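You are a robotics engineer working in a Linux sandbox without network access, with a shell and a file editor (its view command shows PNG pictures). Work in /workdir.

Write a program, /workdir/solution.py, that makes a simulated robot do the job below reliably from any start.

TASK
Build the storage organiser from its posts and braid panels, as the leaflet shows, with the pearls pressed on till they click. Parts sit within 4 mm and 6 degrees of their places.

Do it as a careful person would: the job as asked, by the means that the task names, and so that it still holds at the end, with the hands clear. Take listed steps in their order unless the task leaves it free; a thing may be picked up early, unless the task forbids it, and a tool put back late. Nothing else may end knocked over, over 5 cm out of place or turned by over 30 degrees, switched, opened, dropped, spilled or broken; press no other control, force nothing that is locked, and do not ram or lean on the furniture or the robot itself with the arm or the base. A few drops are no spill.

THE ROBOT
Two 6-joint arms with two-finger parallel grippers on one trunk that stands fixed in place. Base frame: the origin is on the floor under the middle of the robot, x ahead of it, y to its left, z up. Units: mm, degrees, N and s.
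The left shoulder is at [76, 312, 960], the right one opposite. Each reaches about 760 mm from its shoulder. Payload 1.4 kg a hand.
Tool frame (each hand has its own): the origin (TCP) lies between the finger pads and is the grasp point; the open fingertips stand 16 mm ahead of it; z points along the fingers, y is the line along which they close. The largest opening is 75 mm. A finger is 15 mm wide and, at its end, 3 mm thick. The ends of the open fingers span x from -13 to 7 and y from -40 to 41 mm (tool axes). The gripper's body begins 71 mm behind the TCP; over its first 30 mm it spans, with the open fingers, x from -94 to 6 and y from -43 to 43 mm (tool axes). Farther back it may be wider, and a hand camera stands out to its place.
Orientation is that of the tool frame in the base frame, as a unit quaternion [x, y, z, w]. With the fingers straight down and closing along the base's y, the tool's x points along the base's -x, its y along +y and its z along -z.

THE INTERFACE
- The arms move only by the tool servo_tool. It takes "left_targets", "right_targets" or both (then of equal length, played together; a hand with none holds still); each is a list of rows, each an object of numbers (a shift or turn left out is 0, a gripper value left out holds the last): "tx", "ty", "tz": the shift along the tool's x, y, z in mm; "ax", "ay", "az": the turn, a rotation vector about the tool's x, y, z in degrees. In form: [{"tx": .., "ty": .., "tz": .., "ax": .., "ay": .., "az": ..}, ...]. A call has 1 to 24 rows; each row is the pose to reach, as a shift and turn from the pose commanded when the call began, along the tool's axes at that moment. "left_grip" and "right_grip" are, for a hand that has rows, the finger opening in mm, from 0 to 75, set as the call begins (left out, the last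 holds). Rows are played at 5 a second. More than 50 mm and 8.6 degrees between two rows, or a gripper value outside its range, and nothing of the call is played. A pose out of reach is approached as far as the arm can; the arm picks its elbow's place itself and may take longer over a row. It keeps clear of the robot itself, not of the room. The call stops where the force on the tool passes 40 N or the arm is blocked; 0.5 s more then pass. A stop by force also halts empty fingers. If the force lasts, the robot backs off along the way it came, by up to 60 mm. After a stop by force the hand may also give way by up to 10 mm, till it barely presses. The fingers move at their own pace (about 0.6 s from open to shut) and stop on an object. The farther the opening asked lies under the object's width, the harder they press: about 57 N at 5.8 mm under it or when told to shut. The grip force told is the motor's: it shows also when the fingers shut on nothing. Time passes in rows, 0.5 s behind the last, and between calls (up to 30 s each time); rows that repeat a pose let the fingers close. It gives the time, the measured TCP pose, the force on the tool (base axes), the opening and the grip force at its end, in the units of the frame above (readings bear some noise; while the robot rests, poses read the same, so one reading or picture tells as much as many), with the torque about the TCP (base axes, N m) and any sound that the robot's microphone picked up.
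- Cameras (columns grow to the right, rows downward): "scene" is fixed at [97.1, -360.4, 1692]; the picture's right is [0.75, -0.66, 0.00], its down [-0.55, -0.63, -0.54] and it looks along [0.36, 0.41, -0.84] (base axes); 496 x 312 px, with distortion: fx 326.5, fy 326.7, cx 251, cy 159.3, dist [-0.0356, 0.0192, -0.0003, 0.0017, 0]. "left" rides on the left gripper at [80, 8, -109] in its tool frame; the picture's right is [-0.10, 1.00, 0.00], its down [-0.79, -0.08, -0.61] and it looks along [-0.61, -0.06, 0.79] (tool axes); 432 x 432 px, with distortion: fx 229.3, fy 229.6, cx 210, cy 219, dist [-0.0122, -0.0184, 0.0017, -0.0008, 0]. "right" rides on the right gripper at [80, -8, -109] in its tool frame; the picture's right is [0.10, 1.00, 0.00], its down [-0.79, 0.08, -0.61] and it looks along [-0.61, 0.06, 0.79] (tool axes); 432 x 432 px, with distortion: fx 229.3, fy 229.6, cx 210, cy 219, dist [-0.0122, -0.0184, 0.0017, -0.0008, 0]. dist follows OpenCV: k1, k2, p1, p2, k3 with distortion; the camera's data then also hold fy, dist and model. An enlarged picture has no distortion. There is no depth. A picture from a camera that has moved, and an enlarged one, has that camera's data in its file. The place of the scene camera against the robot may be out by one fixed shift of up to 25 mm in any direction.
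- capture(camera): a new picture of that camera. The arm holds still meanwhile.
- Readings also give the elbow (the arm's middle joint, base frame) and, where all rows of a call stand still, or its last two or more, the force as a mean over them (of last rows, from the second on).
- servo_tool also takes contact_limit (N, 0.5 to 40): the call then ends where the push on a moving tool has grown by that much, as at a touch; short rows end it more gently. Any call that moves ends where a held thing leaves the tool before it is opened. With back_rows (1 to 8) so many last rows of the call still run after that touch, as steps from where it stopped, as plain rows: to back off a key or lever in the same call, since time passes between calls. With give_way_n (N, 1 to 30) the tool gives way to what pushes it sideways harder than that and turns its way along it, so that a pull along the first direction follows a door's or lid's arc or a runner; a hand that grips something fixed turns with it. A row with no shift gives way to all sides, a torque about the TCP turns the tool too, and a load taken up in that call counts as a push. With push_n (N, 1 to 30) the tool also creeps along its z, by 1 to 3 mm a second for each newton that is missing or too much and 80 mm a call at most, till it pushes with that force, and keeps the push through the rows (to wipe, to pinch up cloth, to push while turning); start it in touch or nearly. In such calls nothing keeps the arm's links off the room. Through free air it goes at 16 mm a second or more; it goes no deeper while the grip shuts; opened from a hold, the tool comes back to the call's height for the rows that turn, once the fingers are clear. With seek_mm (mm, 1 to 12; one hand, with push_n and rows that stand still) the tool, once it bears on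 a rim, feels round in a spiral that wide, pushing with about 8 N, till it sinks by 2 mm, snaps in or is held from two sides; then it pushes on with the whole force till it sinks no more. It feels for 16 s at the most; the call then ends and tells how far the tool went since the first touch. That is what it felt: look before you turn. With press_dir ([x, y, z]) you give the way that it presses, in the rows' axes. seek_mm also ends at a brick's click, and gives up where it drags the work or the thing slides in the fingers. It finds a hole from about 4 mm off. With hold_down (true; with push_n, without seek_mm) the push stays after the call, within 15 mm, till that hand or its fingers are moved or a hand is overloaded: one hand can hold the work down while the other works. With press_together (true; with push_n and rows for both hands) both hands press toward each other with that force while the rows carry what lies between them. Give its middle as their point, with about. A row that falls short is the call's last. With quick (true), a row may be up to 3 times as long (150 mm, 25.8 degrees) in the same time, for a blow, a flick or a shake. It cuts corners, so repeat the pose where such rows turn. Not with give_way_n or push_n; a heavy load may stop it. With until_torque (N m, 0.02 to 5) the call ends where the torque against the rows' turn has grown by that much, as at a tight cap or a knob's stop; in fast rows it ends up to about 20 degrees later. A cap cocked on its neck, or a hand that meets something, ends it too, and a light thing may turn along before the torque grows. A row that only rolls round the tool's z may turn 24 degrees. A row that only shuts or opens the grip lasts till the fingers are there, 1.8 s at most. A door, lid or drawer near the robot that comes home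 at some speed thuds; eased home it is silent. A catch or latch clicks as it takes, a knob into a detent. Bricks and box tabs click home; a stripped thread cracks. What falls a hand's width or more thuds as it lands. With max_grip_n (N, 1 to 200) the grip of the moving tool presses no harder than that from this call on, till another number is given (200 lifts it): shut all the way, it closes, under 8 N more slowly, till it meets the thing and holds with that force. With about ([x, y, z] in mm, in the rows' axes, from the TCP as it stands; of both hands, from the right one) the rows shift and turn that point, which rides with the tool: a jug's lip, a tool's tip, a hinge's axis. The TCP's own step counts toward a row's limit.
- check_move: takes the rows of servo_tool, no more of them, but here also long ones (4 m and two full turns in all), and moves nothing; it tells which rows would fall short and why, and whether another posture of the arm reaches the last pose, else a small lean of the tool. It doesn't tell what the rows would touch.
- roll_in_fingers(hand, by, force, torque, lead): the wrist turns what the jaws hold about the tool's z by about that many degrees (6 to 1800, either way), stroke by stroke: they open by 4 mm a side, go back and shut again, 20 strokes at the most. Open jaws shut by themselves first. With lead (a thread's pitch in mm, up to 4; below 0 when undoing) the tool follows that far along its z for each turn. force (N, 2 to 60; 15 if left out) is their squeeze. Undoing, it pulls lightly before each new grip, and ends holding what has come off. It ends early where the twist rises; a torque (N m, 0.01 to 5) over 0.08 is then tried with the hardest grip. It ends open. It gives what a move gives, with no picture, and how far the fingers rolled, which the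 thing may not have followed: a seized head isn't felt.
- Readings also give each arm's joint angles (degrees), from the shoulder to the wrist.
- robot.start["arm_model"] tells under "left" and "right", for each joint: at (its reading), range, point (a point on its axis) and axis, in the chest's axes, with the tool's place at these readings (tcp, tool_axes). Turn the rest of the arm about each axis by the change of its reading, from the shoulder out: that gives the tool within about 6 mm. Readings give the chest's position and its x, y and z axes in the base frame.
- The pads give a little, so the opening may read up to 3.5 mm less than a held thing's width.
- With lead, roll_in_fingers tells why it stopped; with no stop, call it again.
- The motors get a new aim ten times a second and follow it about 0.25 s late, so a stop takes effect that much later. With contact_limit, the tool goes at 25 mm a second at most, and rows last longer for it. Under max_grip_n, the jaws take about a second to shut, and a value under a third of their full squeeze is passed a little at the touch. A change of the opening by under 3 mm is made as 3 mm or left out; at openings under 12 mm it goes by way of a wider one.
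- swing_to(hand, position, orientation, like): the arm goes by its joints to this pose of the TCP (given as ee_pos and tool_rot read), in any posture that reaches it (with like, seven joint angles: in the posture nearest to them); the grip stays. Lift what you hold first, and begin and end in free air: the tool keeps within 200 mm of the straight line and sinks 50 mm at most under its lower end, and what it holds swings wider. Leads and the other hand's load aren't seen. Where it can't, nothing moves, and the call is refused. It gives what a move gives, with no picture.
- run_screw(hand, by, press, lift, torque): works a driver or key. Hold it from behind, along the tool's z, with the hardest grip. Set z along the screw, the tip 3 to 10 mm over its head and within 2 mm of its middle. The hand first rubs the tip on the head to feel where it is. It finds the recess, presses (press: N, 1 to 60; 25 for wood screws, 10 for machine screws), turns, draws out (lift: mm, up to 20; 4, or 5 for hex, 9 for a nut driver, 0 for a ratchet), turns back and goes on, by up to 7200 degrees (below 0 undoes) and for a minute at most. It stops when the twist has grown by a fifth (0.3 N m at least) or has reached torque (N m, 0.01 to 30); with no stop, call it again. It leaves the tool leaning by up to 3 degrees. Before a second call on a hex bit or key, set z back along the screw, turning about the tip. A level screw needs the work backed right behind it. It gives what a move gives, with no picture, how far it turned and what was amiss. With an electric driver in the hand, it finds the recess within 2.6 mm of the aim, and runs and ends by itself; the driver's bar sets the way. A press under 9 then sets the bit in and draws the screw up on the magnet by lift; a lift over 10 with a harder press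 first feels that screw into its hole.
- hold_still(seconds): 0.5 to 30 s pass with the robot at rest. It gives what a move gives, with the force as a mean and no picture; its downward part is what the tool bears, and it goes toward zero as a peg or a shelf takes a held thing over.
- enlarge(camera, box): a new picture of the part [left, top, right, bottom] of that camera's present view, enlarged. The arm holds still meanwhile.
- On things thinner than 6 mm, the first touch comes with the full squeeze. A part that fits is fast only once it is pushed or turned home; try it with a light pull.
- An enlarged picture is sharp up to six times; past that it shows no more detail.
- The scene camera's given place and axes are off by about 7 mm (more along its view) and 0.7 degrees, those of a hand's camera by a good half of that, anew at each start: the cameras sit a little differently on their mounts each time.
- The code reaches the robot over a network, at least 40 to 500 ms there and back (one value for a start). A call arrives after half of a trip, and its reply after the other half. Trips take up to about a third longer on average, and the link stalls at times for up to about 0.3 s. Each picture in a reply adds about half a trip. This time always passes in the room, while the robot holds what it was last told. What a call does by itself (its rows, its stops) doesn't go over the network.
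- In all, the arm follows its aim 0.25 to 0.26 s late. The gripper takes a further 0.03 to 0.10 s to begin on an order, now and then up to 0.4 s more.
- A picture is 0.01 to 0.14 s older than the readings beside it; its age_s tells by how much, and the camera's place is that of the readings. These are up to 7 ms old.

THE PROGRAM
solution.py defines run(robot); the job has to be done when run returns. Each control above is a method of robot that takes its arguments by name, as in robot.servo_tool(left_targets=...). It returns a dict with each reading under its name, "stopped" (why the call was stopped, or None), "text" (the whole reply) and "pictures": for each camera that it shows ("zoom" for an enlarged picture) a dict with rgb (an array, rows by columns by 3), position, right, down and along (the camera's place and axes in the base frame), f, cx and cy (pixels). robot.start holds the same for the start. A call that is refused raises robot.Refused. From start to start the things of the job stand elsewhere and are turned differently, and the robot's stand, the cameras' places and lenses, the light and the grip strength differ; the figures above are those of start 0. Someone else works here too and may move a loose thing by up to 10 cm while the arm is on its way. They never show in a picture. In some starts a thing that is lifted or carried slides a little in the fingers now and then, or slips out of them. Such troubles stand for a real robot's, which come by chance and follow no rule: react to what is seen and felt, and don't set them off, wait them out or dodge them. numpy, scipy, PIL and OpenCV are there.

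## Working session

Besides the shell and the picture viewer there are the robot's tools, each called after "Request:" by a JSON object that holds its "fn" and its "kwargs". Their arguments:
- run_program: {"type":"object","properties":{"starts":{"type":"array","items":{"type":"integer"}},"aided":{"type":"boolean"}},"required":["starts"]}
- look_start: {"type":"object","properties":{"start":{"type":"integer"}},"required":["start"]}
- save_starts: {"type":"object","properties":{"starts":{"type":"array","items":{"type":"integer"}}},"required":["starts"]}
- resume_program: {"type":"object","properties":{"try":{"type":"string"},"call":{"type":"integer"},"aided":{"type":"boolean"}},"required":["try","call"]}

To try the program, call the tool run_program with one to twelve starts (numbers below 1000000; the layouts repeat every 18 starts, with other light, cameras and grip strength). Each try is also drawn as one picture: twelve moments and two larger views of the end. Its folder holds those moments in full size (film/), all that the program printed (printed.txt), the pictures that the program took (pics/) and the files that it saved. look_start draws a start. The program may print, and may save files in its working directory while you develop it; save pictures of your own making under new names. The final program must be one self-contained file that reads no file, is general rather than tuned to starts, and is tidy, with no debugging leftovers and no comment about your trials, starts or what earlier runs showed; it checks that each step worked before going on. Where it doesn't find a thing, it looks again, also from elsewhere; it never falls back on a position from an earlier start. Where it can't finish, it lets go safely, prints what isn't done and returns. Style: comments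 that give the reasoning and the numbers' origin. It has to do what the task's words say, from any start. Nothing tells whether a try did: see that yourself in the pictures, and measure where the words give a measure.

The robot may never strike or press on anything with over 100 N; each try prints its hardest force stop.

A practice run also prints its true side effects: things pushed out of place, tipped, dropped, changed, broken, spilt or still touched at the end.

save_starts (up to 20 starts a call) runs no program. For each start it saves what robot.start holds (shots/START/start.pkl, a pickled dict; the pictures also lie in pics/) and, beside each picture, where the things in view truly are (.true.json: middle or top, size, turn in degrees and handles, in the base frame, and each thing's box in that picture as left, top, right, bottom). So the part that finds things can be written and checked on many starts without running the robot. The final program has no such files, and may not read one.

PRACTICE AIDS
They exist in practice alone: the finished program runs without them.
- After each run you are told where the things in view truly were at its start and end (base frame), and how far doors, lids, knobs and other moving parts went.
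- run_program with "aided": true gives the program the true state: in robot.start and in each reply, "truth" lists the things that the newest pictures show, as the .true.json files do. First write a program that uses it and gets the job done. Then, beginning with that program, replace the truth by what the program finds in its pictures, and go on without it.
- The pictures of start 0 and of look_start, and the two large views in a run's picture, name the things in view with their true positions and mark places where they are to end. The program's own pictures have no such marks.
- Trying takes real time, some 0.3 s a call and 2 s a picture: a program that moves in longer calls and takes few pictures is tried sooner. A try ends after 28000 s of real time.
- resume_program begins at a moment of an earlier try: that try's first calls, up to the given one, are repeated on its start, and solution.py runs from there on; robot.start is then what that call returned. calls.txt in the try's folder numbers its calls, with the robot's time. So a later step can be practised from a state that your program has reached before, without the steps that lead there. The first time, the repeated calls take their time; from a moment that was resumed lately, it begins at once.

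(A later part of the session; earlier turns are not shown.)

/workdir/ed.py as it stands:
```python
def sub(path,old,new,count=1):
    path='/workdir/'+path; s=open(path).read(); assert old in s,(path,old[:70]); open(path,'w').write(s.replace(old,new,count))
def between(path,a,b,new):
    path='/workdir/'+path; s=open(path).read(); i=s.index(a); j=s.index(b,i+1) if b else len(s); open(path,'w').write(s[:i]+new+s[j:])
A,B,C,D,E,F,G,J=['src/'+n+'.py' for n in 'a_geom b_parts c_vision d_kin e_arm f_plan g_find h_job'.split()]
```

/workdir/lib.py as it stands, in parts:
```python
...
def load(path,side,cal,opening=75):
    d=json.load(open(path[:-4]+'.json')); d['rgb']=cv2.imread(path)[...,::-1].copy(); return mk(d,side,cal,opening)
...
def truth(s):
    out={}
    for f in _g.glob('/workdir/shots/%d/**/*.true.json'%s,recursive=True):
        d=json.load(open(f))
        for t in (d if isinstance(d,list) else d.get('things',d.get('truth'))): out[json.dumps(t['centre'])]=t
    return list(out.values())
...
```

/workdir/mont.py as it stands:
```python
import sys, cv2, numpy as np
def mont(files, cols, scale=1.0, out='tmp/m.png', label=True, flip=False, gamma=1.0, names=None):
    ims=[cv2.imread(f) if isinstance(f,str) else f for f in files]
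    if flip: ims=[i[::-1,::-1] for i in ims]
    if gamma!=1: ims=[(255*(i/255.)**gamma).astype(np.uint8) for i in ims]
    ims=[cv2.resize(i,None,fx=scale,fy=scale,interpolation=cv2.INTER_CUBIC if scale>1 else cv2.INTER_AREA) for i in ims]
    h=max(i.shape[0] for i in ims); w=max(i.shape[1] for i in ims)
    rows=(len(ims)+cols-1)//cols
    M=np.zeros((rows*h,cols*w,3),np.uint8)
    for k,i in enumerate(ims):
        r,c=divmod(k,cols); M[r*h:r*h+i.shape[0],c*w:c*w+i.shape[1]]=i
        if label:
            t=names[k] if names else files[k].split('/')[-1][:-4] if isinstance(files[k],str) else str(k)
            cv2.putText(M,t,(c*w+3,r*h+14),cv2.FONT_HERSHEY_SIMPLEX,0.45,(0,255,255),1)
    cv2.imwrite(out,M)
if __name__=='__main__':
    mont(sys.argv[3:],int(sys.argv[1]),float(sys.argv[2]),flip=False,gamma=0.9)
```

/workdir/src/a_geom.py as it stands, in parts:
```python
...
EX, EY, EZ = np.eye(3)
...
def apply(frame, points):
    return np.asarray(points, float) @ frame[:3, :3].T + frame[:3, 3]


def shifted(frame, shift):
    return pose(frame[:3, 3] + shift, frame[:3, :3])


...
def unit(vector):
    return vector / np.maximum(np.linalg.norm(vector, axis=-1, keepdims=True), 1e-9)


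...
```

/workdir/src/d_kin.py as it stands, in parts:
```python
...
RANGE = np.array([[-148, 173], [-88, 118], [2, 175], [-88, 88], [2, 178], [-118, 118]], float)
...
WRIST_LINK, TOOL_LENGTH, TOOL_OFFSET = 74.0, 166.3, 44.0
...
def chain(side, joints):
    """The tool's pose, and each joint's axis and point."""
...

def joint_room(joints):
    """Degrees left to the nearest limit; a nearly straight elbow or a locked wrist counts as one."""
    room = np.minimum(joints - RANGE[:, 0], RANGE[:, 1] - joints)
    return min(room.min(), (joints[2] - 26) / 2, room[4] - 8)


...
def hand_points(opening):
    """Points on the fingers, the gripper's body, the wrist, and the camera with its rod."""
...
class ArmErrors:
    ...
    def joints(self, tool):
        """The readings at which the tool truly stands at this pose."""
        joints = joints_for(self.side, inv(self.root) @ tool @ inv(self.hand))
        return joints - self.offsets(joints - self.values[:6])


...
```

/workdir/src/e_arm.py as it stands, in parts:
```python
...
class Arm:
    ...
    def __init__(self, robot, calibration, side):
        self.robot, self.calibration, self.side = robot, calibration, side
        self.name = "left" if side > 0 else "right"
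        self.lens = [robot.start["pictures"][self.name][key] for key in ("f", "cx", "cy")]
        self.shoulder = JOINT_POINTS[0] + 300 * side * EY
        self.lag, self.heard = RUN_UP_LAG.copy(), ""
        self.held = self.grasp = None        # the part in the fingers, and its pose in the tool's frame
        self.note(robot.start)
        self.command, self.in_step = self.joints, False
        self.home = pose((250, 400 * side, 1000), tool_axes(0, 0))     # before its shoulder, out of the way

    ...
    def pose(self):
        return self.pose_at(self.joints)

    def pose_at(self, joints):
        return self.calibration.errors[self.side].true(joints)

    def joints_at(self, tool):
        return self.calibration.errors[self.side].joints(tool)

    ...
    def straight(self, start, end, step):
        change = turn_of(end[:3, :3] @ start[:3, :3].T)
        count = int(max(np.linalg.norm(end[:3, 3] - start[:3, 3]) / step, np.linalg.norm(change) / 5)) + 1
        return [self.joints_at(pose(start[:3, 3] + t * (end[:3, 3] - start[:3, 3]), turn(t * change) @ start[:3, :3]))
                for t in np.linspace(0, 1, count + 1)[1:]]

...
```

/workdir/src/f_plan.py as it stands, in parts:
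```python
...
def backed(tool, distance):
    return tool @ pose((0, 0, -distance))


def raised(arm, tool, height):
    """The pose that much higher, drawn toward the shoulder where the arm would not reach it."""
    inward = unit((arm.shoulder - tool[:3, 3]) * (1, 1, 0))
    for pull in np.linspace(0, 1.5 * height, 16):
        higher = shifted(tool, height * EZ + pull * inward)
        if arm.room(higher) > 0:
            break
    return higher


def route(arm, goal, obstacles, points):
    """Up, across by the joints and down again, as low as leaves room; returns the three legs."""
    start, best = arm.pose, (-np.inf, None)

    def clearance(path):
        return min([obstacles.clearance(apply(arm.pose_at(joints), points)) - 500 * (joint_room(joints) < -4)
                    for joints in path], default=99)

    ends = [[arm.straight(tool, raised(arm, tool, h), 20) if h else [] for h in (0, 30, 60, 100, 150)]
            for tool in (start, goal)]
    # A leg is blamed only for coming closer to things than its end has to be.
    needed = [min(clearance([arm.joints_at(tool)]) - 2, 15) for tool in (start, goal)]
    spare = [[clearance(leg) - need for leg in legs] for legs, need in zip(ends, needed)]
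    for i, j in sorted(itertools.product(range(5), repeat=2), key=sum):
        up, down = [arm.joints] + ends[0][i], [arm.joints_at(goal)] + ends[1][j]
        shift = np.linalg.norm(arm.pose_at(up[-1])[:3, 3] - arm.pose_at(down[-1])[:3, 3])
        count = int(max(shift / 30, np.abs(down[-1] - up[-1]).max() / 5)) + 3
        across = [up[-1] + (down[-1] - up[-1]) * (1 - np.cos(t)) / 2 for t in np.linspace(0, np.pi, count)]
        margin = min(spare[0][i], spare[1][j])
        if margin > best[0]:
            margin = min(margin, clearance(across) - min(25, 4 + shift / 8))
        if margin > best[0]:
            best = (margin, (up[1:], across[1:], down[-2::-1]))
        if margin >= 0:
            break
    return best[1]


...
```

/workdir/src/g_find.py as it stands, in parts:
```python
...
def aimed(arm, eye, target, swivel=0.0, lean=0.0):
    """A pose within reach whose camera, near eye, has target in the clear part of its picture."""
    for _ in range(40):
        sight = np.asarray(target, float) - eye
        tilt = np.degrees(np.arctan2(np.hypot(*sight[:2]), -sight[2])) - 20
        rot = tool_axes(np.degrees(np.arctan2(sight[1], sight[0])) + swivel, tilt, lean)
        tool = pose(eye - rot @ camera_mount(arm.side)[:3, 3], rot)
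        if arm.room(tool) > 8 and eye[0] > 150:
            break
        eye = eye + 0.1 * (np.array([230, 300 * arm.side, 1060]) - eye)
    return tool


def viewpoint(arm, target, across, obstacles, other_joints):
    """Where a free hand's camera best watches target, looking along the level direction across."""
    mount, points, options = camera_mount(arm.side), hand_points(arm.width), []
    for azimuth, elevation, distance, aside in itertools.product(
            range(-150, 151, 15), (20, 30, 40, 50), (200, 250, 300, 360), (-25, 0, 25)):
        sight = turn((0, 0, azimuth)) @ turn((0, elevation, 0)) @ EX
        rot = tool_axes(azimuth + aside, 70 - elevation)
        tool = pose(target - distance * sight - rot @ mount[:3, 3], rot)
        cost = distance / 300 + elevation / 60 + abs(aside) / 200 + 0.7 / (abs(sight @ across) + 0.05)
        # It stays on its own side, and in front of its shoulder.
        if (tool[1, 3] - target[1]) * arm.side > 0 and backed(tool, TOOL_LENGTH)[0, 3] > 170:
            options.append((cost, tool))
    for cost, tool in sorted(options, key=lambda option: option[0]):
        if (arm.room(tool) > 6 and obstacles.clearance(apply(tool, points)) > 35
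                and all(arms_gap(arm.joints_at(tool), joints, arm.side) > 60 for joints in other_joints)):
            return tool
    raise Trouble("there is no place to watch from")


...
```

```bash
cd /workdir && cat tmp/lg.sh; cat exp/k2.py | head -70; cat tmp/q2.py; cat tmp/q3.py; cat tmp/lib.py; cat tmp/dry.py; ls runs/024_start0 | head -100 | tr '\n' ' '
```

```text
#!/bin/bash
# compact log view: lg.sh run start from to
awk -v a=${3:-0} -v b=${4:-99999} '{n=($1=="!")?$2:$1} n+0>=a && n+0<=b && $1!="=="' runs/$1_start$2/log.txt | tr -s ' ' | sed 's/\[ /[/g; s/np.float64//g' | cut -c1-${W:-190}
def run(robot):
    job=Job(robot); arm=job.left; out=[]
    job.right.swing(job.right.joints_at(job.right.home)); arm.swing(arm.joints_at(pose((400,300,950),tool_axes(0,20))))
    back=inv(chain(1,arm.command)[0])
    for y,z,tilt,yaw in itertools.product((-60,20,100,180,240,300,380,480),(765,840,960),(-20,10,30,45,60),(-45,0,45)):
        bearing=np.degrees(np.arctan2(y-300,340))
        R=tool_axes(yaw+bearing,tilt); d=turn((0,0,bearing))@EX; S=np.array([60,300,z])
        for r in range(560,300,-20):
            a=pose(S+r*d,R)
            if arm.room(a)>4: break
        else: continue
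        b=pose(S+60*d,R)
        rows=[dict(zip(("tx","ty","tz","ax","ay","az"),six_of(back@t).tolist())) for t in (a,b)]
        out.append((a,b,robot.check_move(left_targets=rows)['text']))
    pickle.dump(out,open('probe.pkl','wb'))
from lib import *
import re,collections
out=pickle.load(open('runs/025_start8/probe.pkl','rb'))
C=collections.Counter(); data=[]
for a,b,t in out:
    m=re.search(r'\(row (\d): (.*?); short by ([\d.]+) mm and ([\d.]+)',t)
    if not m: C[t[:50]]+=1; continue
    C[m[1],m[2]]+=1
    if m[1]=='2':
        d=unit(b[:3,3]-a[:3,3]); T=shifted(b,-d*float(m[3])); data.append((m[2],T,joints_for(1,T)))
for k,v in C.items(): print(v,k)
pickle.dump(data,open('tmp/body.pkl','wb'))
for why in set(d[0] for d in data):
    J=np.array([d[2] for d in data if d[0]==why]); print(why,J.min(0),J.max(0))
for why,T,j in [d for d in data if 'body' in d[0]][::4]:
    P=apply(T,hand_points(75)); r=np.hypot(P[:,0]-60,P[:,1]-300); k=r.argmin(); pts=chain(1,j)[2]
    print(T[:3,3].round(),j.round(),'near',r[k].round(),P[k].round(),hand_points(75)[k].round(),'j4',pts[3].round())
from lib import *
data=[d for d in pickle.load(open('tmp/body.pkl','rb')) if 'body' in d[0]]
P=np.vstack([apply(T,hand_points(75)) for _,T,j in data])
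ims=[]
for z0,z1 in ((750,820),(820,870),(870,900),(900,950),(950,1000),(1000,1100)):
    im=np.full((640,300,3),255,np.uint8); Q=P[(P[:,2]>=z0)&(P[:,2]<z1)]
    for x in range(0,300,50): im[:,x]=200
    for y in range(0,640,100): im[y]=200
    for x,y,z in Q:
        if 0<=x<300 and 0<=540-y<640: im[int(540-y),int(x)]=0
    cv2.circle(im,(60,240),50,(0,0,255)); cv2.putText(im,str(z0),(5,630),0,.6,(255,0,0)); ims.append(im[:,:250])
cv2.imwrite('tmp/m.png',np.hstack(ims))
from lib import *
import sys,time
cv2.setNumThreads(1)
def tr(self,what,pic,b,*a):
    if what=='PLAN': print('  ',*a,'%.0fs'%(time.time()-T[0])); T[0]=time.time()
Job.trace=tr; T=[0]
def go(self,arm,tool,opening=None,make_way=True):
    if arm.room(tool)<0: print('    go out of reach',arm.name,round(arm.room(tool),1))
    arm.joints=arm.joints_at(tool)
def take(self,arm,part,g): self.loose.remove(part); arm.held,arm.grasp=part,g.held
def insert_post(self,arm,place,yaw,*a):
    part,arm.held=arm.held,None; part.pose=self.base.pose@place.frame@flat(0,0,0,yaw); place.part=part; arm.joints=arm.joints_at(part.pose@inv(arm.grasp))
def insert_panel(self,*a): insert_post(self,*a)
def press_pearl(self,*a): insert_post(self,*a)
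def set_down(self,arm,goal,rest): part,arm.held=arm.held,None; part.pose=rest; self.loose.append(part)
def slide_base(self,post): print('   slide',self.slide_to[:2,3].round()); self.move_base(self.slide_to); self.slide_to=None
for f in (go,take,insert_post,insert_panel,press_pearl,set_down,slide_base): setattr(Job,f.__name__,f)
for s in sys.argv[1:]:
    job=restore(s if '/' in s else '021_start%s/job2.pkl'%s); t0=T[0]=time.time()
    job.pending=None
    for a in (job.left,job.right): a.shoulder=JOINT_POINTS[0]+300*a.side*EY
    for p in job.loose: p.moves=0
    job.slide_to=job.work_pose(); print(s,job.base.pose[:2,3].round(),job.missing()); job.missing=lambda:[]
    try:
        while job.open_places(): job.step()
    except (Stuck,Trouble,IndexError) as e: print('STUCK',e)
    print('  time',round(time.time()-t0))
calls.txt d0093a.jpg d0101a.jpg d0103a.jpg d0111a.jpg d0115a.jpg d0128a.jpg d0132a.jpg d0141a.jpg d0143a.jpg d0151a.jpg d0159a.jpg d0161a.jpg d0168a.jpg d0175a.jpg d0182a.jpg d0184a.jpg d0192a.jpg d0198a.jpg d0206a.jpg d0208a.jpg d0215a.jpg d0221a.jpg d0230a.jpg d0232a.jpg d0239a.jpg d0245a.jpg d0252a.jpg d0254a.jpg d0261a.jpg d0267a.jpg d0278a.jpg d0278b.jpg d0281a.jpg d0281b.jpg d0286a.jpg d0286b.jpg d0290a.jpg d0290b.jpg d0306a.jpg d0306b.jpg d0306c.jpg d0313a.jpg d0313b.jpg d0316a.jpg d0316b.jpg d0322a.jpg d0322b.jpg d0326a.jpg d0326b.jpg film film.png log.txt pics printed.txt solution.py state113.pkl state128.pkl state170.pkl state194.pkl state217.pkl state241.pkl state263.pkl state328.pkl state90.pkl cat: tmp/lib.py: No such file or directory
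```

```bash
cd /workdir && for s in 7 8 9; do echo "--- $s"; grep -n -E "PLAN|TROUBLE|STUCK|!" runs/024_start$s/log.txt | cut -c1-260; done
```

```text
--- 7
3:   90 PLAN light post [581. 344. 750.] 89 left set_down cost 43 tilt 19 skew 0 [258. -36.]
6:  ! 101 servo_tool ["left hand out of reach, approached as far as the arm can: row 3 (row 3: the arm would meet the robot's body; short by 7.0 mm and 0.0 degrees)"]
7:   101 TROUBLE the left arm did not get there: out of reach
8:  ! 106 servo_tool ['left hand out of reach, approached as far as the arm can: row 11 (row 11: joint 4 at its end (1 is at the shoulder); short by 11.0 mm and 4.0 degrees)']
9:   106 TROUBLE the left arm did not get there: out of reach
13:  ! 127 servo_tool ["left hand out of reach, approached as far as the arm can: row 3 (row 3: the arm would meet the robot's body; short by 6.0 mm and 0.0 degrees)"]
14:   127 TROUBLE the left arm did not get there: out of reach
15:STUCK the left arm did not get there: out of reach
--- 8
3:   90 PLAN dark post [532. 416. 787.] 0 left insert_post cost 0 tilt 19 skew 0 [-50.   0.]
12:   113 PLAN pearl [398. 105. 759.] 88 left set_down cost 34 tilt 35 skew 0 [322. 245.]
15:  ! 125 servo_tool ["left hand out of reach, approached as far as the arm can: row 6 (row 6: the arm would meet the robot's body; short by 16.0 mm and 0.0 degrees)"]
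16:   125 TROUBLE the left arm did not get there: out of reach
19:  ! 146 servo_tool ["left hand out of reach, approached as far as the arm can: row 4 (row 4: the arm would meet the robot's body; short by 13.0 mm and 0.0 degrees)"]
20:   146 TROUBLE the left arm did not get there: out of reach
23:  ! 166 servo_tool ["left hand out of reach, approached as far as the arm can: row 4 (row 4: the arm would meet the robot's body; short by 15.0 mm and 0.0 degrees)"]
24:   166 TROUBLE the left arm did not get there: out of reach
25:STUCK the left arm did not get there: out of reach
--- 9
5:   102 PLAN dark post [614. 247. 775.] 0 left insert_post cost 4 tilt 25 skew 0 [-50.   0.]
14:   124 PLAN pearl [337.   6. 758.] 88 left set_down cost 41 tilt 45 skew 0 [ 272. -217.]
15:  ! 126 servo_tool ["left hand out of reach, approached as far as the arm can: row 9 (row 9: the arm would meet the robot's body; short by 10.0 mm and 2.0 degrees)"]
16:   126 TROUBLE the left arm did not get there: out of reach
20:   141 PLAN pearl [337.   7. 760.] 87 left set_down cost 33 tilt 45 skew 0 [ 272. -217.]
21:  ! 142 servo_tool ["left hand out of reach, approached as far as the arm can: row 17 (row 17: the arm would meet the robot's body; short by 4.0 mm and 7.0 degrees)"]
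22:   142 TROUBLE the left arm did not get there: out of reach
26:   157 PLAN pearl [337.   7. 761.] 87 left set_down cost 31 tilt 45 skew 0 [ 272. -217.]
27:  ! 158 servo_tool ["left hand out of reach, approached as far as the arm can: row 17 (row 17: the arm would meet the robot's body; short by 4.0 mm and 7.0 degrees)"]
28:   158 TROUBLE the left arm did not get there: out of reach
29:STUCK the left arm did not get there: out of reach
```

```bash
cd /workdir && cat lib.py 2>/dev/null || find / -name lib.py -path '*workdir*' 2>/dev/null | head; echo $PYTHONPATH; timeout 60 python3 tmp/q2.py | cut -c1-200 | head -50
```

```text
import glob as _g, pickle, json
for _f in sorted(_g.glob('/workdir/src/[a-y]_*.py')): exec(compile(open(_f).read(),_f,'exec'))
from mont import mont
np.set_printoptions(precision=2,suppress=True,linewidth=200)
def load(path,side,cal,opening=75):
    d=json.load(open(path[:-4]+'.json')); d['rgb']=cv2.imread(path)[...,::-1].copy(); return mk(d,side,cal,opening)
def mk(d,side,cal,opening=75):
    p=Picture(d); p.side=side; p.hand=Body(hand_shape(opening),np.eye(4)); return cal.place(p)
def draw(pic,bodies,scale=1.5,gamma=0.75,others=(),pts=None):
    im=cv2.resize((255*(pic.rgb[...,::-1]/255.)**gamma).astype(np.uint8),None,fx=scale,fy=scale,interpolation=cv2.INTER_CUBIC)
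    cols=[(0,255,0),(0,0,255),(255,0,255),(255,255,0),(255,0,0)]
    sets=[pic.project(apply(b.pose,pic.visible_edges(b,list(bodies)+list(others))[:,:3])) for b in bodies]+([pic.project(np.array(pts))] if pts is not None else [])
    for i,uv in enumerate(sets):
        for u,v in uv:
            if abs(u)<5000 and abs(v)<5000: cv2.circle(im,(int(round((u+.5)*scale-.5)),int(round((v+.5)*scale-.5))),1,cols[i%5],-1)
    return im[::-1,::-1].copy()
def restore(path):
    class Up(pickle.Unpickler):
        def persistent_load(s,k): return None if k=='robot' else globals()[k]
    return Up(open('/workdir/runs/'+path,'rb')).load()
STARTS=(1,3,4,7,8,9,13,15)
def views(s): return pickle.load(open('/workdir/runs/021_start%d/views.pkl'%s,'rb'))
def truth(s):
    out={}
    for f in _g.glob('/workdir/shots/%d/**/*.true.json'%s,recursive=True):
        d=json.load(open(f))
        for t in (d if isinstance(d,list) else d.get('things',d.get('truth'))): out[json.dumps(t['centre'])]=t
    return list(out.values())
class FakeRobot:
    class Refused(Exception): pass
    def __init__(s,st): s.start=pickle.load(open('/workdir/shots/%d/start.pkl'%st,'rb'))
    def swing_to(s,**k): return s.start|{'stopped':None}
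def dump(job,path):
    G={id(v):k for k,v in globals().items() if isinstance(v,(Shape,type))}
    class Pk(pickle.Pickler):
        def persistent_id(s,o): return 'robot' if o is job.robot else G.get(id(o))
    Pk(open('/workdir/runs/'+path,'wb')).dump(job)
def surveyed(s):
    job=restore('021_start%d/job.pkl'%s); V=views(s)
    return job,[mk(r,sd,job.calibration) for sd,t,r in V if t=='whole'],[mk(r,sd,job.calibration) for sd,t,r in V if t=='zoom']
Job.trace=lambda *a: None
300 ('2', "the arm would meet the robot's body")
31 ('2', 'joint 4 at its end (1 is at the shoulder)')
1 ('2', "the arm can't take that pose from this posture")
4 ('2', 'joint 3 at its end (1 is at the shoulder)')
joint 3 at its end (1 is at the shoulder) [-13.24 -11.18 175.59 -45.1   90.    -0.  ] [ 19.44 -10.5  176.   -44.82  90.     0.  ]
the arm can't take that pose from this posture [ 92.25 -44.09 140.32  84.39 135.    90.87] [ 92.25 -44.09 140.32  84.39 135.    90.87]
the arm would meet the robot's body [-63.45 -59.02 114.33 -50.49  30.37 -92.25] [ 85.09  38.34 174.17  85.39 149.5   90.87]
joint 4 at its end (1 is at the shoulder) [ -82.32  -44.15  140.35  -90.89   31.31 -112.46] [101.95  39.3  171.6   88.48 148.91 110.82]
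[232. 118. 765.] [ 59.  38. 114.  44. 101. -31.] near 201.0 [215. 171. 911.] [ 100.  -19. -119.] j4 [241.   1. 977.]
[241. 109. 765.] [ 47.  20. 136.  14.  90.   0.] near 144.0 [159. 195. 865.] [ 100.    0. -119.] j4 [ 242.  108. 1009.]
[315.  30. 765.] [ 52.  29. 123.   7. 113.  46.] near 271.0 [170.  53. 818.] [ 100.   19. -119.] j4 [ 255.   51. 1000.]
[228. 123. 765.] [ 18.  23. 165. -34.  34. -60.] near 139.0 [196. 270. 901.] [ -44.  -36. -195.] j4 [200. 255. 953.]
[177. 176. 840.] [ 31.  14. 131.  53.  80.  27.] near 122.0 [125. 196. 986.] [ 100.   19. -119.] j4 [ 295.  161. 1052.]
[214. 137. 840.] [ 37. -13. 150.  24.  66. -50.] near 140.0 [199. 284. 893.] [ 100.  -19. -119.] j4 [ 196.  196. 1076.]
[274.  74. 840.] [ 47.  -5. 155. -15.  90.  -0.] near 156.0 [167. 186. 853.] [ 100.    0. -119.] j4 [ 178.  175. 1041.]
[324.  20. 840.] [ 63.  18. 136. -14. 139.  42.] near 267.0 [179.  60. 976.] [ -44.   36. -195.] j4 [ 181.   66. 1018.]
[127. 229. 960.] [ 21. -50. 138.  81.  62. -68.] near 31.0 [  68.  270. 1014.] [  7. -60. -66.] j4 [ 116.  279. 1199.]
[219. 131. 960.] [ 47. -59. 158.  21.  90.   0.] near 69.0 [  99.  243. 1066.] [ -10.  -11. -195.] j4 [  92.  267. 1118.]
[232. 158. 765.] [ 42.  13. 146.  14.  83. -42.] near 144.0 [202. 275. 865.] [ 100.  -19. -119.] j4 [ 226.  150. 1010.]
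[282. 117. 765.] [ 39.  14. 151. -15.  90.  -0.] near 142.0 [170. 210. 818.] [ 100.    0. -119.] j4 [219. 169. 995.]
[323.  83. 765.] [ 52.  25. 140. -13. 127.  48.] near 238.0 [167.  87. 778.] [ 100.   19. -119.] j4 [215. 103. 979.]
[199. 186. 840.] [ 39.  19. 123.  57.  90.   0.] near 127.0 [158. 219. 986.] [ 100.    0. -119.] j4 [ 294.  107. 1051.]
[180. 201. 840.] [ 36. -18. 152.  39.  97.  41.] near 91.0 [ 66. 210. 933.] [  94.   19. -111.] j4 [ 186.  209. 1085.]
[217. 171. 840.] [ 16. -21. 161.  20.  49. -61.] near 114.0 [ 171.  274. 1009.] [ -44.  -36. -195.] j4 [ 184.  264. 1058.]
[291. 110. 840.] [ 39.  -5. 171. -47.  90.  -0.] near 135.0 [171. 223. 946.] [ -10.   11. -195.] j4 [147. 228. 998.]
[138. 236. 960.] [ 34. -39. 134.  78.  96.  39.] near 54.0 [ 114.  294. 1024.] [  7.  60. -66.] j4 [ 144.  243. 1205.]
[234. 157. 960.] [ 39. -45. 145.  34.  90.  -0.] near 70.0 [114. 255. 973.] [ 100.    0. -119.] j4 [ 127.  245. 1161.]
[186. 226. 765.] [ 30.  28. 136.  36.  90.  -0.] near 93.0 [140. 253. 911.] [ 100.    0. -119.] j4 [292. 163. 976.]
[271. 176. 765.] [ 28.  17. 141.  15.  97.  42.] near 163.0 [151. 164. 865.] [ 100.   19. -119.] j4 [ 277.  184. 1010.]
[238. 195. 765.] [  8.   7. 168. -16.  49. -60.] near 117.0 [177. 289. 934.] [ -44.  -36. -195.] j4 [191. 282. 983.]
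[295. 162. 765.] [ 55.  25. 161. -36. 144.  54.] near 164.0 [144. 160. 901.] [ -44.   36. -195.] j4 [156. 162. 950.]
[213. 210. 840.] [ 34. -12. 148.  37.  83. -41.] near 107.0 [165. 320. 940.] [ 100.  -19. -119.] j4 [ 209.  201. 1085.]
[229. 201. 840.] [ 30. -29. 161.  18.  90.  -0.] near 50.0 [103. 275. 893.] [ 100.    0. -119.] j4 [ 158.  242. 1070.]
[319. 147. 840.] [ 45.   1. 144.   7. 127.  50.] near 202.0 [165. 127. 853.] [ 100.   19. -119.] j4 [ 212.  149. 1055.]
[146. 249. 960.] [ 36. -40. 134.  78.  84. -39.] near 53.0 [  83.  252. 1024.] [  7. -60. -66.] j4 [ 142.  241. 1205.]
[219. 206. 960.] [ 30. -39. 137.  52.  90.  -0.] near 39.0 [  94.  280. 1013.] [ 100.    0. -119.] j4 [ 149.  248. 1190.]
[263. 181. 960.] [ 30. -58. 158.  20.  90.  -0.] near 72.0 [ 116.  254. 1066.] [ -10.  -11. -195.] j4 [ 102.  275. 1118.]
[230. 240. 765.] [ 23.   6. 156.  11.  83. -41.] near 109.0 [161. 339. 865.] [ 100.  -19. -119.] j4 [ 227.  231. 1010.]
[306. 213. 765.] [ 19.  10. 157. -17.  90.   0.] near 115.0 [168. 262. 818.] [ 100.    0. -119.] j4 [229. 240. 995.]
[315. 210. 765.] [ 36.  16. 156. -17. 128.  52.] near 176.0 [167. 160. 778.] [ 100.   19. -119.] j4 [211. 192. 980.]
[189. 254. 840.] [ 19.  11. 134.  54.  90.   0.] near 84.0 [139. 272. 986.] [ 100.    0. -119.] j4 [ 306.  213. 1051.]
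[192. 253. 840.] [ 16. -23. 155.  41.  97.  41.] near 80.0 [ 96. 228. 933.] [  80.   19. -109.] j4 [ 196.  262. 1085.]
[235. 238. 840.] [ -7. -26. 163.  25.  48. -64.] near 99.0 [ 157.  319. 1009.] [ -44.  -36. -195.] j4 [ 175.  313. 1059.]
[316. 210. 840.] [ 44.  -2. 158.  -6. 144.  54.] near 162.0 [168. 179. 976.] [ -44.   36. -195.] j4 [ 179.  184. 1025.]
[149. 269. 960.] [ -8. -51. 138.  83.  62. -70.] near 28.0 [  77.  278. 1014.] [  7. -60. -66.] j4 [ 116.  308. 1199.]
[175. 259. 960.] [ 65. -44. 140.  84. 135.  90.] near 43.0 [ 102.  292. 1002.] [  7.  60. -66.] j4 [  97.  222. 1183.]
[193. 277. 765.] [ -9.  24. 143.  31.  81.  25.] near 87.0 [138. 262. 911.] [ 100.   19. -119.] j4 [296. 336. 977.]
[252. 266. 765.] [ -1.   1. 165.  -4.  65. -52.] near 119.0 [158. 367. 814.] [  94.  -19. -111.] j4 [ 203.  303. 1001.]
[319. 254. 765.] [ 10.  15. 171. -50.  90.  -0.] near 108.0 [166. 281. 778.] [ 100.    0. -119.] j4 [182. 278. 966.]
[207. 274. 840.] [ 28.  10. 136.  52.  99. -26.] near 101.0 [161. 307. 986.] [ 100.  -19. -119.] j4 [ 283.  183. 1052.]
```

```bash
cd /workdir && cat > tmp/q4.py <<'E'
from lib import *
data=[d for d in pickle.load(open('tmp/body.pkl','rb'))]
R=[]
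for why,T,j in data:
    P=apply(T,hand_points(75)); k=P[:,0].argmin()
    R.append((P[k,0],j[2],j[1],j[3],P[k,1],P[k,2],'body' in why, joint_room(j)))
R=np.array(R)
B=R[R[:,6]>0]
print(np.percentile(B[:,0],[0,10,25,50,75,90,95,100]))
for r in B[np.argsort(-B[:,0])][:25]: print(r.round())
print('other'); 
for r in R[R[:,6]==0][::2]: print(r.round())
for lo in (130,145,150,155,160,165):
    print(lo, B[B[:,1]<lo][:,0].max())
E
timeout 60 python3 tmp/q4.py
```

```text
[-17.24  47.95  96.6  139.63 159.14 167.37 168.38 171.66]
[172. 139.  18.  16.  62. 842.   1.  36.]
[171. 168.   7. -16. 366. 807.   1.   7.]
[170. 158.   7.  -4. 189. 819.   1.  17.]
[170. 146.  13.  14. 171. 829.   1.  29.]
[170. 163.   3.  -4. 375. 819.   1.  12.]
[170. 162.   3.  -4. 218. 819.   1.  13.]
[170. 152.   9.  12. 392. 829.   1.  23.]
[169. 132.  29.  36. 419. 829.   1.  43.]
[169. 162.   4.  -4. 233. 818.   1.  13.]
[169. 114.  38.  44.  33. 804.   1.  44.]
[169. 136.  27.  34. 210. 814.   1.  39.]
[169. 123.  29.   7.  15. 818.   1.  49.]
[169. 154.  10.  -3. 190. 818.   1.  21.]
[169. 138.  26.  33. 376. 814.   1.  37.]
[168. 161.  12. -18. 121. 860.   1.  14.]
[168. 153.  10.  -3.  96. 856.   1.  22.]
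[168. 131.  30.  37. 174. 829.   1.  44.]
[168. 151.   9.  12. 202. 829.   1.  24.]
[168. 158.   7.  -4. 210. 818.   1.  17.]
[168. 164. -18. -11. 281. 853.   1.  11.]
[168. 142.  18.   0. 132. 818.   1.  33.]
[168. 124.  34.  40. 141. 829.   1.  48.]
[168. 150.  13.  -2. 167. 818.   1.  25.]
[168. 163. -16. -12. 345. 853.   1.  12.]
[168. 165.  23. -34. 147. 857.   1.  10.]
other
[137. 171.  39. -91. 176. 882.   0.  -3.]
[-12. 140. -44.  84. 197. 973.   0.   4.]
[  -4.  143.  -33.   87.  187. 1066.    0.    1.]
[  85.  140.  -44.   86.  271. 1002.    0.    2.]
[   8.  143.  -33.   87.  202. 1066.    0.    1.]
[  89.  140.  -44.   86.  275. 1002.    0.    2.]
[  26.  143.  -33.   86.  195. 1066.    0.    2.]
[163. 176. -11. -45. 252. 946.   0.  -1.]
[  99.  144.  -33.   88.  369. 1096.    0.   -0.]
[192. 171.  39. -91. 265. 871.   0.  -3.]
[ 71. 140. -44.  86. 396. 973.   0.   2.]
[  61.  143.  -33.   85.  208. 1077.    0.    3.]
[174. 176. -11. -45. 289. 946.   0.  -1.]
[  76.  143.  -33.   86.  391. 1077.    0.    2.]
[190. 171.  39. -91. 342. 871.   0.  -3.]
[  54.  143.  -33.   86.  392. 1077.    0.    2.]
[172. 171.  39. -91. 392. 882.   0.  -3.]
[  31.  143.  -33.   86.  407. 1066.    0.    2.]
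130 169.39755256019475
145 171.65518958695563
150 171.65518958695563
155 171.65518958695563
160 171.65518958695563
165 171.65518958695563
```

```bash
cd /workdir && python3 - <<'E'
from ed import *
sub(D,'''def joint_room(joints):
    """Degrees left to the nearest limit; a nearly straight elbow or a locked wrist counts as one."""
    room = np.minimum(joints - RANGE[:, 0], RANGE[:, 1] - joints)
    return min(room.min(), (joints[2] - 26) / 2, room[4] - 8)
''','''def trunk_gap(joints):
    """How far the hand is ahead of the robot's trunk; check_move finds its front at x = 172 at most."""
    tool = chain(1, joints)[0]
    return (hand_points(75) @ tool[0, :3]).min() + tool[0, 3] - 176


def joint_room(joints):
    """Degrees left to the nearest limit; so count a nearly straight elbow, a locked wrist and the trunk."""
    room = np.minimum(joints - RANGE[:, 0], RANGE[:, 1] - joints)
    room = min(room.min(), (joints[2] - 26) / 2, room[4] - 8)
    return min(room, trunk_gap(joints) / 2) if room > -4 else room
''')
sub(E,'pose((250, 400 * side, 1000)','pose((300, 400 * side, 1000)')
between(F,'def raised(','def route(','''def raised(arm, tool, height):
    """The pose that much higher, drawn toward the shoulder where the arm would not reach it."""
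    inward, best = unit((arm.shoulder - tool[:3, 3]) * (1, 1, 0)), (-np.inf, None)
    for pull in np.linspace(0, 1.5 * height, 16):
        higher = shifted(tool, height * EZ + pull * inward)
        best = max(best, (arm.room(higher), higher), key=lambda entry: entry[0])
        if best[0] > 0:
            break
    return best[1]


''')
sub(F,'''        margin = min(spare[0][i], spare[1][j])
        if margin > best[0]:
''','''        margin = min(spare[0][i], spare[1][j])
        if margin > best[0]:
            across[:-1] = map(round_trunk, across[:-1])
''')
sub(F,'''    ends = [[arm.straight(''','''    def round_trunk(joints):
        gap = trunk_gap(joints)
        return joints if gap > 0 else arm.joints_at(shifted(arm.pose_at(joints), -gap * EX))

    ends = [[arm.straight(''')
sub(G,'''        if arm.room(tool) > 8 and eye[0] > 150:
            break
        eye = eye + 0.1 * (np.array([230, 300 * arm.side, 1060]) - eye)''','''        if arm.room(tool) > 5:
            break
        eye = eye + (5 * EX if eye[0] < 215 else 0.1 * (np.array([250, 300 * arm.side, 1060]) - eye))''')
sub(G,'for _ in range(40):\n        sight','for _ in range(70):\n        sight')
sub(G,'''        # It stays on its own side, and in front of its shoulder.
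        if (tool[1, 3] - target[1]) * arm.side > 0 and backed(tool, TOOL_LENGTH)[0, 3] > 170:''','''        if (tool[1, 3] - target[1]) * arm.side > 0 and backed(tool, TOOL_LENGTH)[0, 3] > 170:''')
E
for s in 4 15; do echo "--- $s"; W=230 tmp/lg.sh 024 $s 90 260; done
```

```text
--- 4
 90 found [('pearl', [441.0, 516.0, 759.0], 88), ('pearl', [608.0, 180.0, 762.0], 88), ('dark post', [702.0, 459.0, 750.0], 90), ('pearl', [402.0, 267.0, 759.0], 89), ('pearl', [305.0, 328.0, 759.0], 88), ('light post', [484.0, 48
 90 PLAN dark post [369. 503. 788.] 0 left insert_post cost 4 tilt 15 skew 0 [-50. 0.]
 94 refind 0.93 223 [0.5 0.6 1.5 0.8 0.2 0.6]
 97 took dark post 21.1 [1.1 1.2 2. -0. 0.1 0.1]
 104 inspect 1.00 72 0.92 159 [1.6 1.1 0.7 -0. -0. 0.2] [0.3 1.4 -1.2 -0. -0.3 -0.2]
 106 inspect 1.00 10 0.87 79 [0.2 -0.2 0. 0. 0. 0. ] [-0.2 0.4 -0.2 0.4 0.1 -0. ]
 111 post [1.7 -20.1] [3.6 1.3 -4.6] [0.5 3.3 3.3] 0.7 side [-1.8 0.1 4.5] down [-1.6 -0.6 5.1] 0.7 up [-1.2 -2.3 5.8] home [-0.7 -0.8 12.7] 1.5
 113 inspect 1.00 56 0.87 122 [-0.6 -0. -0.2 -0. 0. 0. ] [0.2 -1.8 0.8 -0.5 -0. 0.4]
 113 seated [-0. -0.8 -0.6 -0.2 -0.2 0.7]
 115 PLAN light post [388. 198. 791.] 0 left insert_post cost 2 tilt 19 skew 0 [50. 100.]
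 120 refind 0.96 281 [-0.2 0.1 1.9 0.2 -1. 0.5]
 123 took light post 21.4 [0.9 1.1 0.7 0. -0.2 0.1]
 128 inspect 0.98 137 0.93 177 [0.7 0.5 -0.2 -0.1 -0.2 -0.2] [1.6 -0.5 -1.1 -0.7 0.4 -0.3]
 130 inspect 1.00 11 0.98 85 [-0.1 -0. -0. -0. 0. 0. ] [-1.4 0.1 2. -0. -0.1 -0.1]
 137 post [-43.4 4.6] [2.2 3.2 -2.5] [2.2 3. 1.4] 4.8 side [-0.6 -1.2 3.2] down [0. -1.6 4.8] -0.7 up [-0.9 -3. 5.7] home [0.2 -2.5 11.2] 8.3
 139 inspect 0.95 206 0.90 139 [-1.8 -0.8 -0.2 0. -0. 0.2] [-0.7 0.1 -1.2 0.3 0.5 0.2]
 139 seated [-1.3 0.1 -0.3 -0.1 0.3 0.6]
 145 inspect 0.92 272 0.00 0 [0.2 -1.7 -0.2 0. 0.1 -0. ] 
 158 inspect 0.89 226 0.00 0 [1.4 2.3 0.6 -0.3 -0.2 1. ] 
 158 PLAN light post [484. 487. 792.] 0 left insert_post cost 0 tilt 19 skew 0 [50. -100.]
 163 refind 0.94 275 [0.2 1.3 1. 0.5 -0.4 1.1]
 166 took light post 21.1 [0.5 0.1 0.3 0.1 0.2 0.2]
 171 inspect 1.00 45 0.95 211 [-1.6 -0.3 -0.2 0.2 0.2 0.2] [0.2 0.9 -0.4 1. -0.1 0.3]
 173 inspect 1.00 11 0.99 113 [0.1 0.1 -0. 0. 0. -0. ] [-1.6 0.4 2.3 0. 0.1 0.2]
 180 post [-37.4 3.1] [0.8 2.3 -3.6] [2.9 0.6 2. ] 1.8 side [1.3 -1.4 3.5] down [1.3 -1.4 3.6] 2.0 up [1.2 -0.9 6.8] home [2. -1. 10.1] 6.0
 182 inspect 1.00 28 0.93 167 [-0.1 0.8 -0.4 -0. 0. 0. ] [0. -0.2 -2.1 -0. 0.7 -0.2]
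 182 seated [-1.4 0.4 0.2 0.1 1. -0.7]
 184 PLAN light post [374. 458. 791.] 0 left insert_post cost 0 tilt 19 skew 0 [-50. -100.]
 188 refind 0.95 279 [0.5 1.5 1.1 0.3 -0.9 1.1]
 191 took light post 21.4 [0.3 1.4 0.8 0. -0. -0. ]
 196 inspect 0.85 256 0.92 187 [-0. -1.4 -0.1 -0.1 -0.1 -0.1] [0.5 -0.8 -0.2 -0.9 -0.4 0.6]
 198 inspect 1.00 13 0.97 94 [0.1 0.4 0. 0. 0. 0. ] [-0.9 0.3 1.4 0.3 0.1 -0.1]
 204 post [-39. -3.2] [1.6 3.4 -2.7] [2.7 2.1 1.8] 1.5 side [0.9 -0.8 2.7] down [1.1 -0.8 3.1] 2.2 up [0.2 -0.4 5.2] home [2. -0.2 11.3] 9.3
 206 inspect 0.75 155 0.90 149 [-0.4 0.6 -0.4 0. 0. -0.3] [-0.2 0.2 -1.2 0.1 0.6 0.1]
 206 seated [-0.9 -0.1 -0.2 0.1 0.7 -0.2]
 208 PLAN dark post [702. 459. 750.] 90 left set_down cost 64 tilt 45 skew 0 [338. 483.]
 213 refind 0.92 208 [-2.8 1.5 -2.9 -0.1 -0.2 0.6]
 216 took dark post 21.1 [-1.4 0.8 -0.4 -0. -0.1 0. ]
 221 set [-1.5 1.6 0.1 -0.1 -0.4 0.3] [1.4 -2. 12. ]
 224 PLAN dark post [321. 506. 758.] 90 left insert_post cost 21 tilt 14 skew 0 [50. 0.]
 228 refind 0.89 150 [-0.5 -0.2 0.8 -0. -0.3 -0.8]
 231 took dark post 21.1 [-0.2 4.1 -2. -0.3 0.1 0.2]
 236 inspect 0.95 262 0.87 123 [1.3 -0.3 -1. 0.3 -0.2 0.1] [6.4 0.8 0.3 0.8 -7.8 1. ]
 238 inspect 0.97 33 0.82 79 [0.7 -0.3 0.3 -0. -0. 0.2] [-0.8 0.4 0.2 0.1 0.6 0.3]
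 242 post [-213.6 5.4] [0.6 3.1 -2.3] [2.6 2.1 1.2] 2.0 side [-0.6 -4.8 1. ] down [-1.8 -5.9 2.2] 6.0
 245 inspect 1.00 35 0.89 75 [-0.6 -0.1 -0.1 -0. 0. 0.1] [-1.8 -0. 0.2 -0.1 -0.1 0. ]
 250 post [-211.5 5.2] [1.6 2. -3.2] [2.5 0.6 0.4] 1.4 [2.7 0.3 2.3] side [-0.4 -2.5 1.8] down [-1.1 -3.1 2.1] 2.3
 253 inspect 0.93 279 0.86 124 [0.2 -0.3 0.1 -0. 0.3 0.3] [6. -0.5 0.2 -0.2 -6. 0.1]
 255 inspect 0.93 41 0.80 92 [0.1 -0. 0. -0. -0. 0.1] [-6.2 0.4 1.4 0.1 1.4 0.2]
 259 post [-195.9 5.6] [1. 2.9 -3.6] [2.6 1.9 1.8] 2.2 side [0.1 -1.8 1.2] down [-1.7 -0.9 2.8] 1.4
--- 15
 90 found [('pearl', [420.0, 50.0, 761.0], 87), ('pearl', [420.0, 327.0, 759.0], 88), ('pearl', [508.0, 314.0, 760.0], 88), ('light post', [694.0, 309.0, 781.0], 0), ('light post', [696.0, 247.0, 782.0], 0), ('pearl', [590.0, 383.
 90 PLAN dark post [497. 260. 787.] 0 left insert_post cost 2 tilt 19 skew 0 [-50. 0.]
 93 refind 0.89 187 [-0.8 2.2 1.2 0.1 -0.1 0.3]
 96 took dark post 21.0 [-1.6 0.5 -0.3 -0.1 0.3 0.3]
 102 inspect 1.00 72 0.83 142 [2.1 2.4 0.6 -0. -0. 0.3] [0.2 0.2 0.3 0.2 0.9 -0.5]
 104 inspect 1.00 11 0.84 75 [-0. 0. -0. -0. -0. -0.] [0.9 0.1 -0.9 -0.1 -0. 0. ]
 109 post [-43.8 0.8] [1.6 1.7 -2.4] [2. 1.3 1.4] 0.4 side [-3.9 -2.3 3.5] down [-3.9 -2.4 3.7] 2.6 home [-2.6 -0.7 12.5] 0.6
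 111 inspect 1.00 56 0.81 109 [-0.8 -1.4 -0.1 -0. 0. -0.2] [-1.8 -0.3 1.3 0. -0. -0. ]
 111 seated [-0.2 -0.3 -0.8 -0.1 -0.6 0.1]
 113 PLAN pearl [420. 50. 761.] 87 left set_down cost 56 tilt 19 skew 15 [450. 238.]
 117 refind 0.85 76 [0. 1.4 0.1 0.1 0.3 -0. ]
 121 took pearl 21.3 [2. 2.7 -0.9 -0.2 0.9 -0.3]
 126 set [-7.8 -1.7 -1.8 -0.1 -2.2 -1. ] [-1.7 4. 12.5]
 133 inspect 0.87 209 0.00 0 [0.9 -1.3 0.5 -0.2 -0.2 -0.2] 
 146 inspect 0.88 214 0.00 0 [1.5 0.8 0.6 -0.4 -0.2 -0.1] 
 146 PLAN light post [696. 247. 782.] 0 left insert_post cost 21 tilt 40 skew 0 [50. -100.]
 150 refind 0.92 221 [-0.8 2.7 0.4 0.3 0.1 -0.3]
 153 took light post 21.0 [-1.4 0.1 0.5 -0. 0. -0.3]
 158 inspect 0.98 48 0.87 142 [-0. 0.7 -0.6 0.5 0.2 -0. ] [0.4 3.2 1.8 8.3 -0.6 -0.9]
 160 inspect 1.00 18 0.93 78 [0. -0.3 -0. 0. 0. -0. ] [-0.1 -0.8 -0.3 0.2 0.1 -0.2]
 164 post [0.5 -151.3] [2.3 1.6 -3.4] [2.5 1.8 0.4] 1.4 [2.7 2. 0.8] side [0.4 -0.1 1. ] down [0.6 0.1 2.2] 7.0
 167 inspect 0.95 20 0.77 64 [-0.2 0.5 -0.1 0. 0. 0. ] [0.1 -1.1 -0.7 0.1 0.2 -0. ]
 171 post [1.7 -152.8] [2.8 1.2 -2.4] [1.2 2. 2.8] 1.3 side [-1.4 -0.1 2.4] down [-1.9 -0.5 2.8] 3.1
 174 inspect 0.98 49 0.76 150 [0.1 -0.2 -0. 0. -0. 0. ] [-0.2 2. 1.1 -1.2 -0.3 0. ]
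 176 inspect 1.00 20 0.88 74 [0. -0. -0. 0. 0. -0.] [0. -0.5 -0.3 0.4 0.1 -0.1]
 180 post [1.1 -148.1] [3.6 0.1 -4.2] [3.2 0.3 -0. ] 5.3 [3.3 -0.3 0.3] side [1.4 -2.8 0.4] down [1.5 -4.3 1.7] 9.9
 183 inspect 1.00 19 0.90 76 [0.1 0.1 -0. -0. 0. 0. ] [0. 0.3 0.2 0.4 0. -0. ]
 187 post [1.4 -149.4] [2.3 0.8 -3.9] [0.8 0.8 0.2] 6.3 [1.3 1. 1. ] side [0.1 0.4 1.1] down [0.1 0.5 2.3] 10.2
 188 TROUBLE the post does not go into its hole
 204 find base 0.73 1070 [-2.8 -2. -0.1 0. -0.1 -0.2]
 204 found [] []
 210 inspect 1.00 49 0.81 132 [2.3 1.9 -0.4 0.1 -0. 0.2] [-0.3 0.7 -0. 0.7 0.1 -0.1]
 212 inspect 1.00 19 0.89 75 [0.5 -0.6 0.1 -0. -0. -0. ] [0.2 -0.6 -0.1 0. 0.1 0.1]
 216 post [2.2 -152.3] [2.3 1. -3.6] [2.6 0.3 -0.1] 3.8 [2.6 -0.2 0.1] side [0.6 -2.8 0.2] down [0.3 -3.5 1.4] 9.2
 219 inspect 1.00 17 0.96 82 [0.2 0.3 -0. 0. 0. 0. ] [0. 1.1 0.6 -0.4 -0. 0.1]
 224 post [1.8 -149.7] [3.3 0.5 -3.3] [3.5 -0.2 -0.6] 5.1 [3.8 -0.6 -0.1] side [2.3 -4. -0.2] down [2. -4.8 0.7] 8.9
 227 inspect 0.98 50 0.81 161 [-0.1 0.1 0.4 -0. 0. -0.1] [0. -0.6 -0.3 -1.4 -0.3 0.1]
 229 inspect 1.00 19 0.88 74 [-0. 0.3 -0.1 0. 0. 0. ] [-0. -0.5 -0.1 0. 0.1 -0. ]
 233 post [0.5 -145.3] [2.9 0.1 -4.3] [2.4 0.1 0. ] 4.2 [2.7 -0.3 0.4] side [1. -2.9 -0. ] down [1.1 -3.9 1.2] 8.3
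 236 inspect 1.00 19 0.96 81 [-0.1 -0.1 -0. 0. 0. -0. ] [-0. -0. -0.1 0.3 0.1 -0.1]
 240 post [1.2 -146.5] [2.8 0.5 -4.1] [2.3 1.1 -0. ] 3.3 [2.7 0.9 0.5] side [0.2 -2.3 0.3] down [0.4 -3.5 1.3] 9.0
 241 TROUBLE the post does not go into its hole
 257 find base 0.74 1082 [-2.9 -1.8 -0.1 0. -0.1 -0.1]
 257 found [] []
```

```bash
cd /workdir && W=230 tmp/lg.sh 024 0 255 400; ls runs/024_start0/pics | grep png | tail -32 | tr '\n' ' '; python3 - <<'E'
from lib import *
for t in truth(0):
    if 'stand' in t.get('name','') or 'panel' in t.get('name',''): print({k:v for k,v in t.items() if k!='box'})
E
```

```text
 259 post [-41.7 -3.2] [0.3 2.7 -3.7] [3.7 1.6 2.5] 2.8 side [2.2 0. 2.9] down [-0.7 -0.6 4.5] 2.3 up [-1.6 -0.7 7.3] home [0.7 -0.2 12.4] 11.4
 261 inspect 0.81 311 0.91 189 [0.1 1. -1.3 0. 0. 0.3] [-1.7 0.4 0.7 0.3 0.2 0.3]
 261 seated [-1.3 0.8 1. 0.4 0.1 0. ]
 263 PLAN red panel [582. -209. 778.] 2 right insert_panel cost 6 tilt 18 skew 0 [50. -50.]
 267 refind 0.64 100 [10.1 -0.1 -0.5 0. -1.7 -0.3]
 270 took red panel 5.5 [-1.2 -0.8 0.4 0.3 0.1 -0.3]
 278 inspect 0.91 1143 0.87 216 [-0.6 -1.8 0.7 0.2 0.2 -0.3] [-1.8 0.1 2.5 0.2 2.8 -0.9]
 281 inspect 0.91 1062 0.85 223 [0.6 -1.3 0. 0.1 0. -0.1] [-0.1 0.2 -0. 0.1 0.2 -0.1]
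 286 inspect 0.90 1000 0.82 185 [0.3 -0.3 0. 0. -0.1 -0.1] [0.1 -0.2 0.5 0.2 -0.1 -0.1]
 286 panel [-0. 0.3 0.1 0.3] [-2.5 -2.6] [-7.4 -7.6] [-7.3 -7.1]
 287 panel home [-66.5 -66.5] [-3.4 -2.9 8.2]
 290 inspect 0.91 1304 0.67 28 [-1.9 0.1 -0.6 -0.1 0.1 0.3] [0.3 -4.8 1.7 -1.1 0. 0. ]
 290 seated [0.6 -4.3 2.2 -1.1 0.3 -0. ]
 290 TROUBLE the red panel does not sit in its place
 306 find base 0.83 4168 [1.6 1.9 -0. 0. 0. -0.1]
 306 found [] []
 313 inspect 0.91 1108 0.84 216 [-0.8 -0.8 -0. 0.1 0.1 0.1] [-0.3 5. -2.2 0.9 -0.1 0.1]
 316 inspect 0.91 1051 0.75 196 [1. -0.8 -0.3 0.1 0. -0.1] [-0. 0.1 0.2 0.2 -0. 0. ]
 322 inspect 0.91 999 0.79 176 [-0.4 0. 0.1 0. -0. -0. ] [0.1 -0.1 0.4 0.2 0.1 -0.3]
 322 panel [0.5 -0.2 0. -0.2] [-2.2 -2.5] [-7.9 -8.2] [-7.9 -7.9]
 323 panel home [-66.1 -66.6] [-1.9 -3.1 9.4]
 326 inspect 0.90 1308 0.58 22 [-2.1 0. -0.6 -0.1 0. 0.3] [0.3 -3.3 1.1 -1.3 -0. -0.2]
 326 seated [0.7 -3.2 1.8 -1.6 0.5 -0.5]
265_zoom.png 267_zoom.png 274_zoom.png 281_zoom.png 289_zoom.png 291_zoom.png 298_zoom.png 305_zoom.png 316_zoom.png 317_zoom.png 319_zoom.png 320_zoom.png 324_zoom.png 325_zoom.png 329_zoom.png 330_zoom.png 336_left.png 337_zoom.png 339_left.png 340_zoom.png 343_left.png 344_zoom.png 346_left.png 347_zoom.png 353_zoom.png 354_zoom.png 357_zoom.png 358_zoom.png 363_zoom.png 364_zoom.png 367_zoom.png 368_zoom.png {'name': 'braid panel', 'centre': [580.0, -210.0, 780.0], 'size': [86.0, 6.0, 62.0], 'yaw': -90.0, 'tilt': 0, 'foot_top_z': [749.0, 811.0]}
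{'name': 'braid panel', 'centre': [515.0, -335.0, 780.0], 'size': [86.0, 6.0, 62.0], 'yaw': -90.0, 'tilt': 0, 'foot_top_z': [749.0, 811.0]}
{'name': 'braid panel', 'centre': [450.0, -210.0, 780.0], 'size': [86.0, 6.0, 62.0], 'yaw': -90.0, 'tilt': 0, 'foot_top_z': [749.0, 811.0]}
{'name': 'braid panel', 'centre': [385.0, -335.0, 780.0], 'size': [86.0, 6.0, 62.0], 'yaw': -90.0, 'tilt': 0, 'foot_top_z': [749.0, 811.0]}
{'name': 'braid panel', 'centre': [450.0, -335.0, 780.0], 'size': [86.0, 6.0, 62.0], 'yaw': -90.0, 'tilt': 0, 'foot_top_z': [749.0, 811.0]}
{'name': 'braid panel', 'centre': [515.0, -210.0, 780.0], 'size': [86.0, 6.0, 62.0], 'yaw': -90.0, 'tilt': 0, 'foot_top_z': [749.0, 811.0]}
```

```bash
cd /workdir && cd runs/024_start0 && ls pics | grep -E "^0[4-9][0-9]_.*png|^1[0-1]._.*png" | tr '\n' ' '; cd ../..; python3 mont.py 3 1 runs/024_start0/pics/305_zoom.png runs/024_start0/d0267a.jpg runs/024_start0/pics/09[0-9]_zoom.png runs/024_start0/pics/10[0-9]_zoom.png 2>&1 | tail -1
```

```text
040_zoom.png 041_zoom.png 045_left.png 046_zoom.png 047_zoom.png 050_left.png 051_zoom.png 052_zoom.png 057_right.png 061_right.png 064_right.png 068_right.png 072_right.png 075_right.png 079_right.png 080_zoom.png 081_zoom.png 085_right.png 086_zoom.png 087_zoom.png 091_right.png 092_zoom.png 093_zoom.png 096_right.png 097_zoom.png 098_zoom.png 102_right.png 103_zoom.png 104_zoom.png 109_zoom.png 119_zoom.png 
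```

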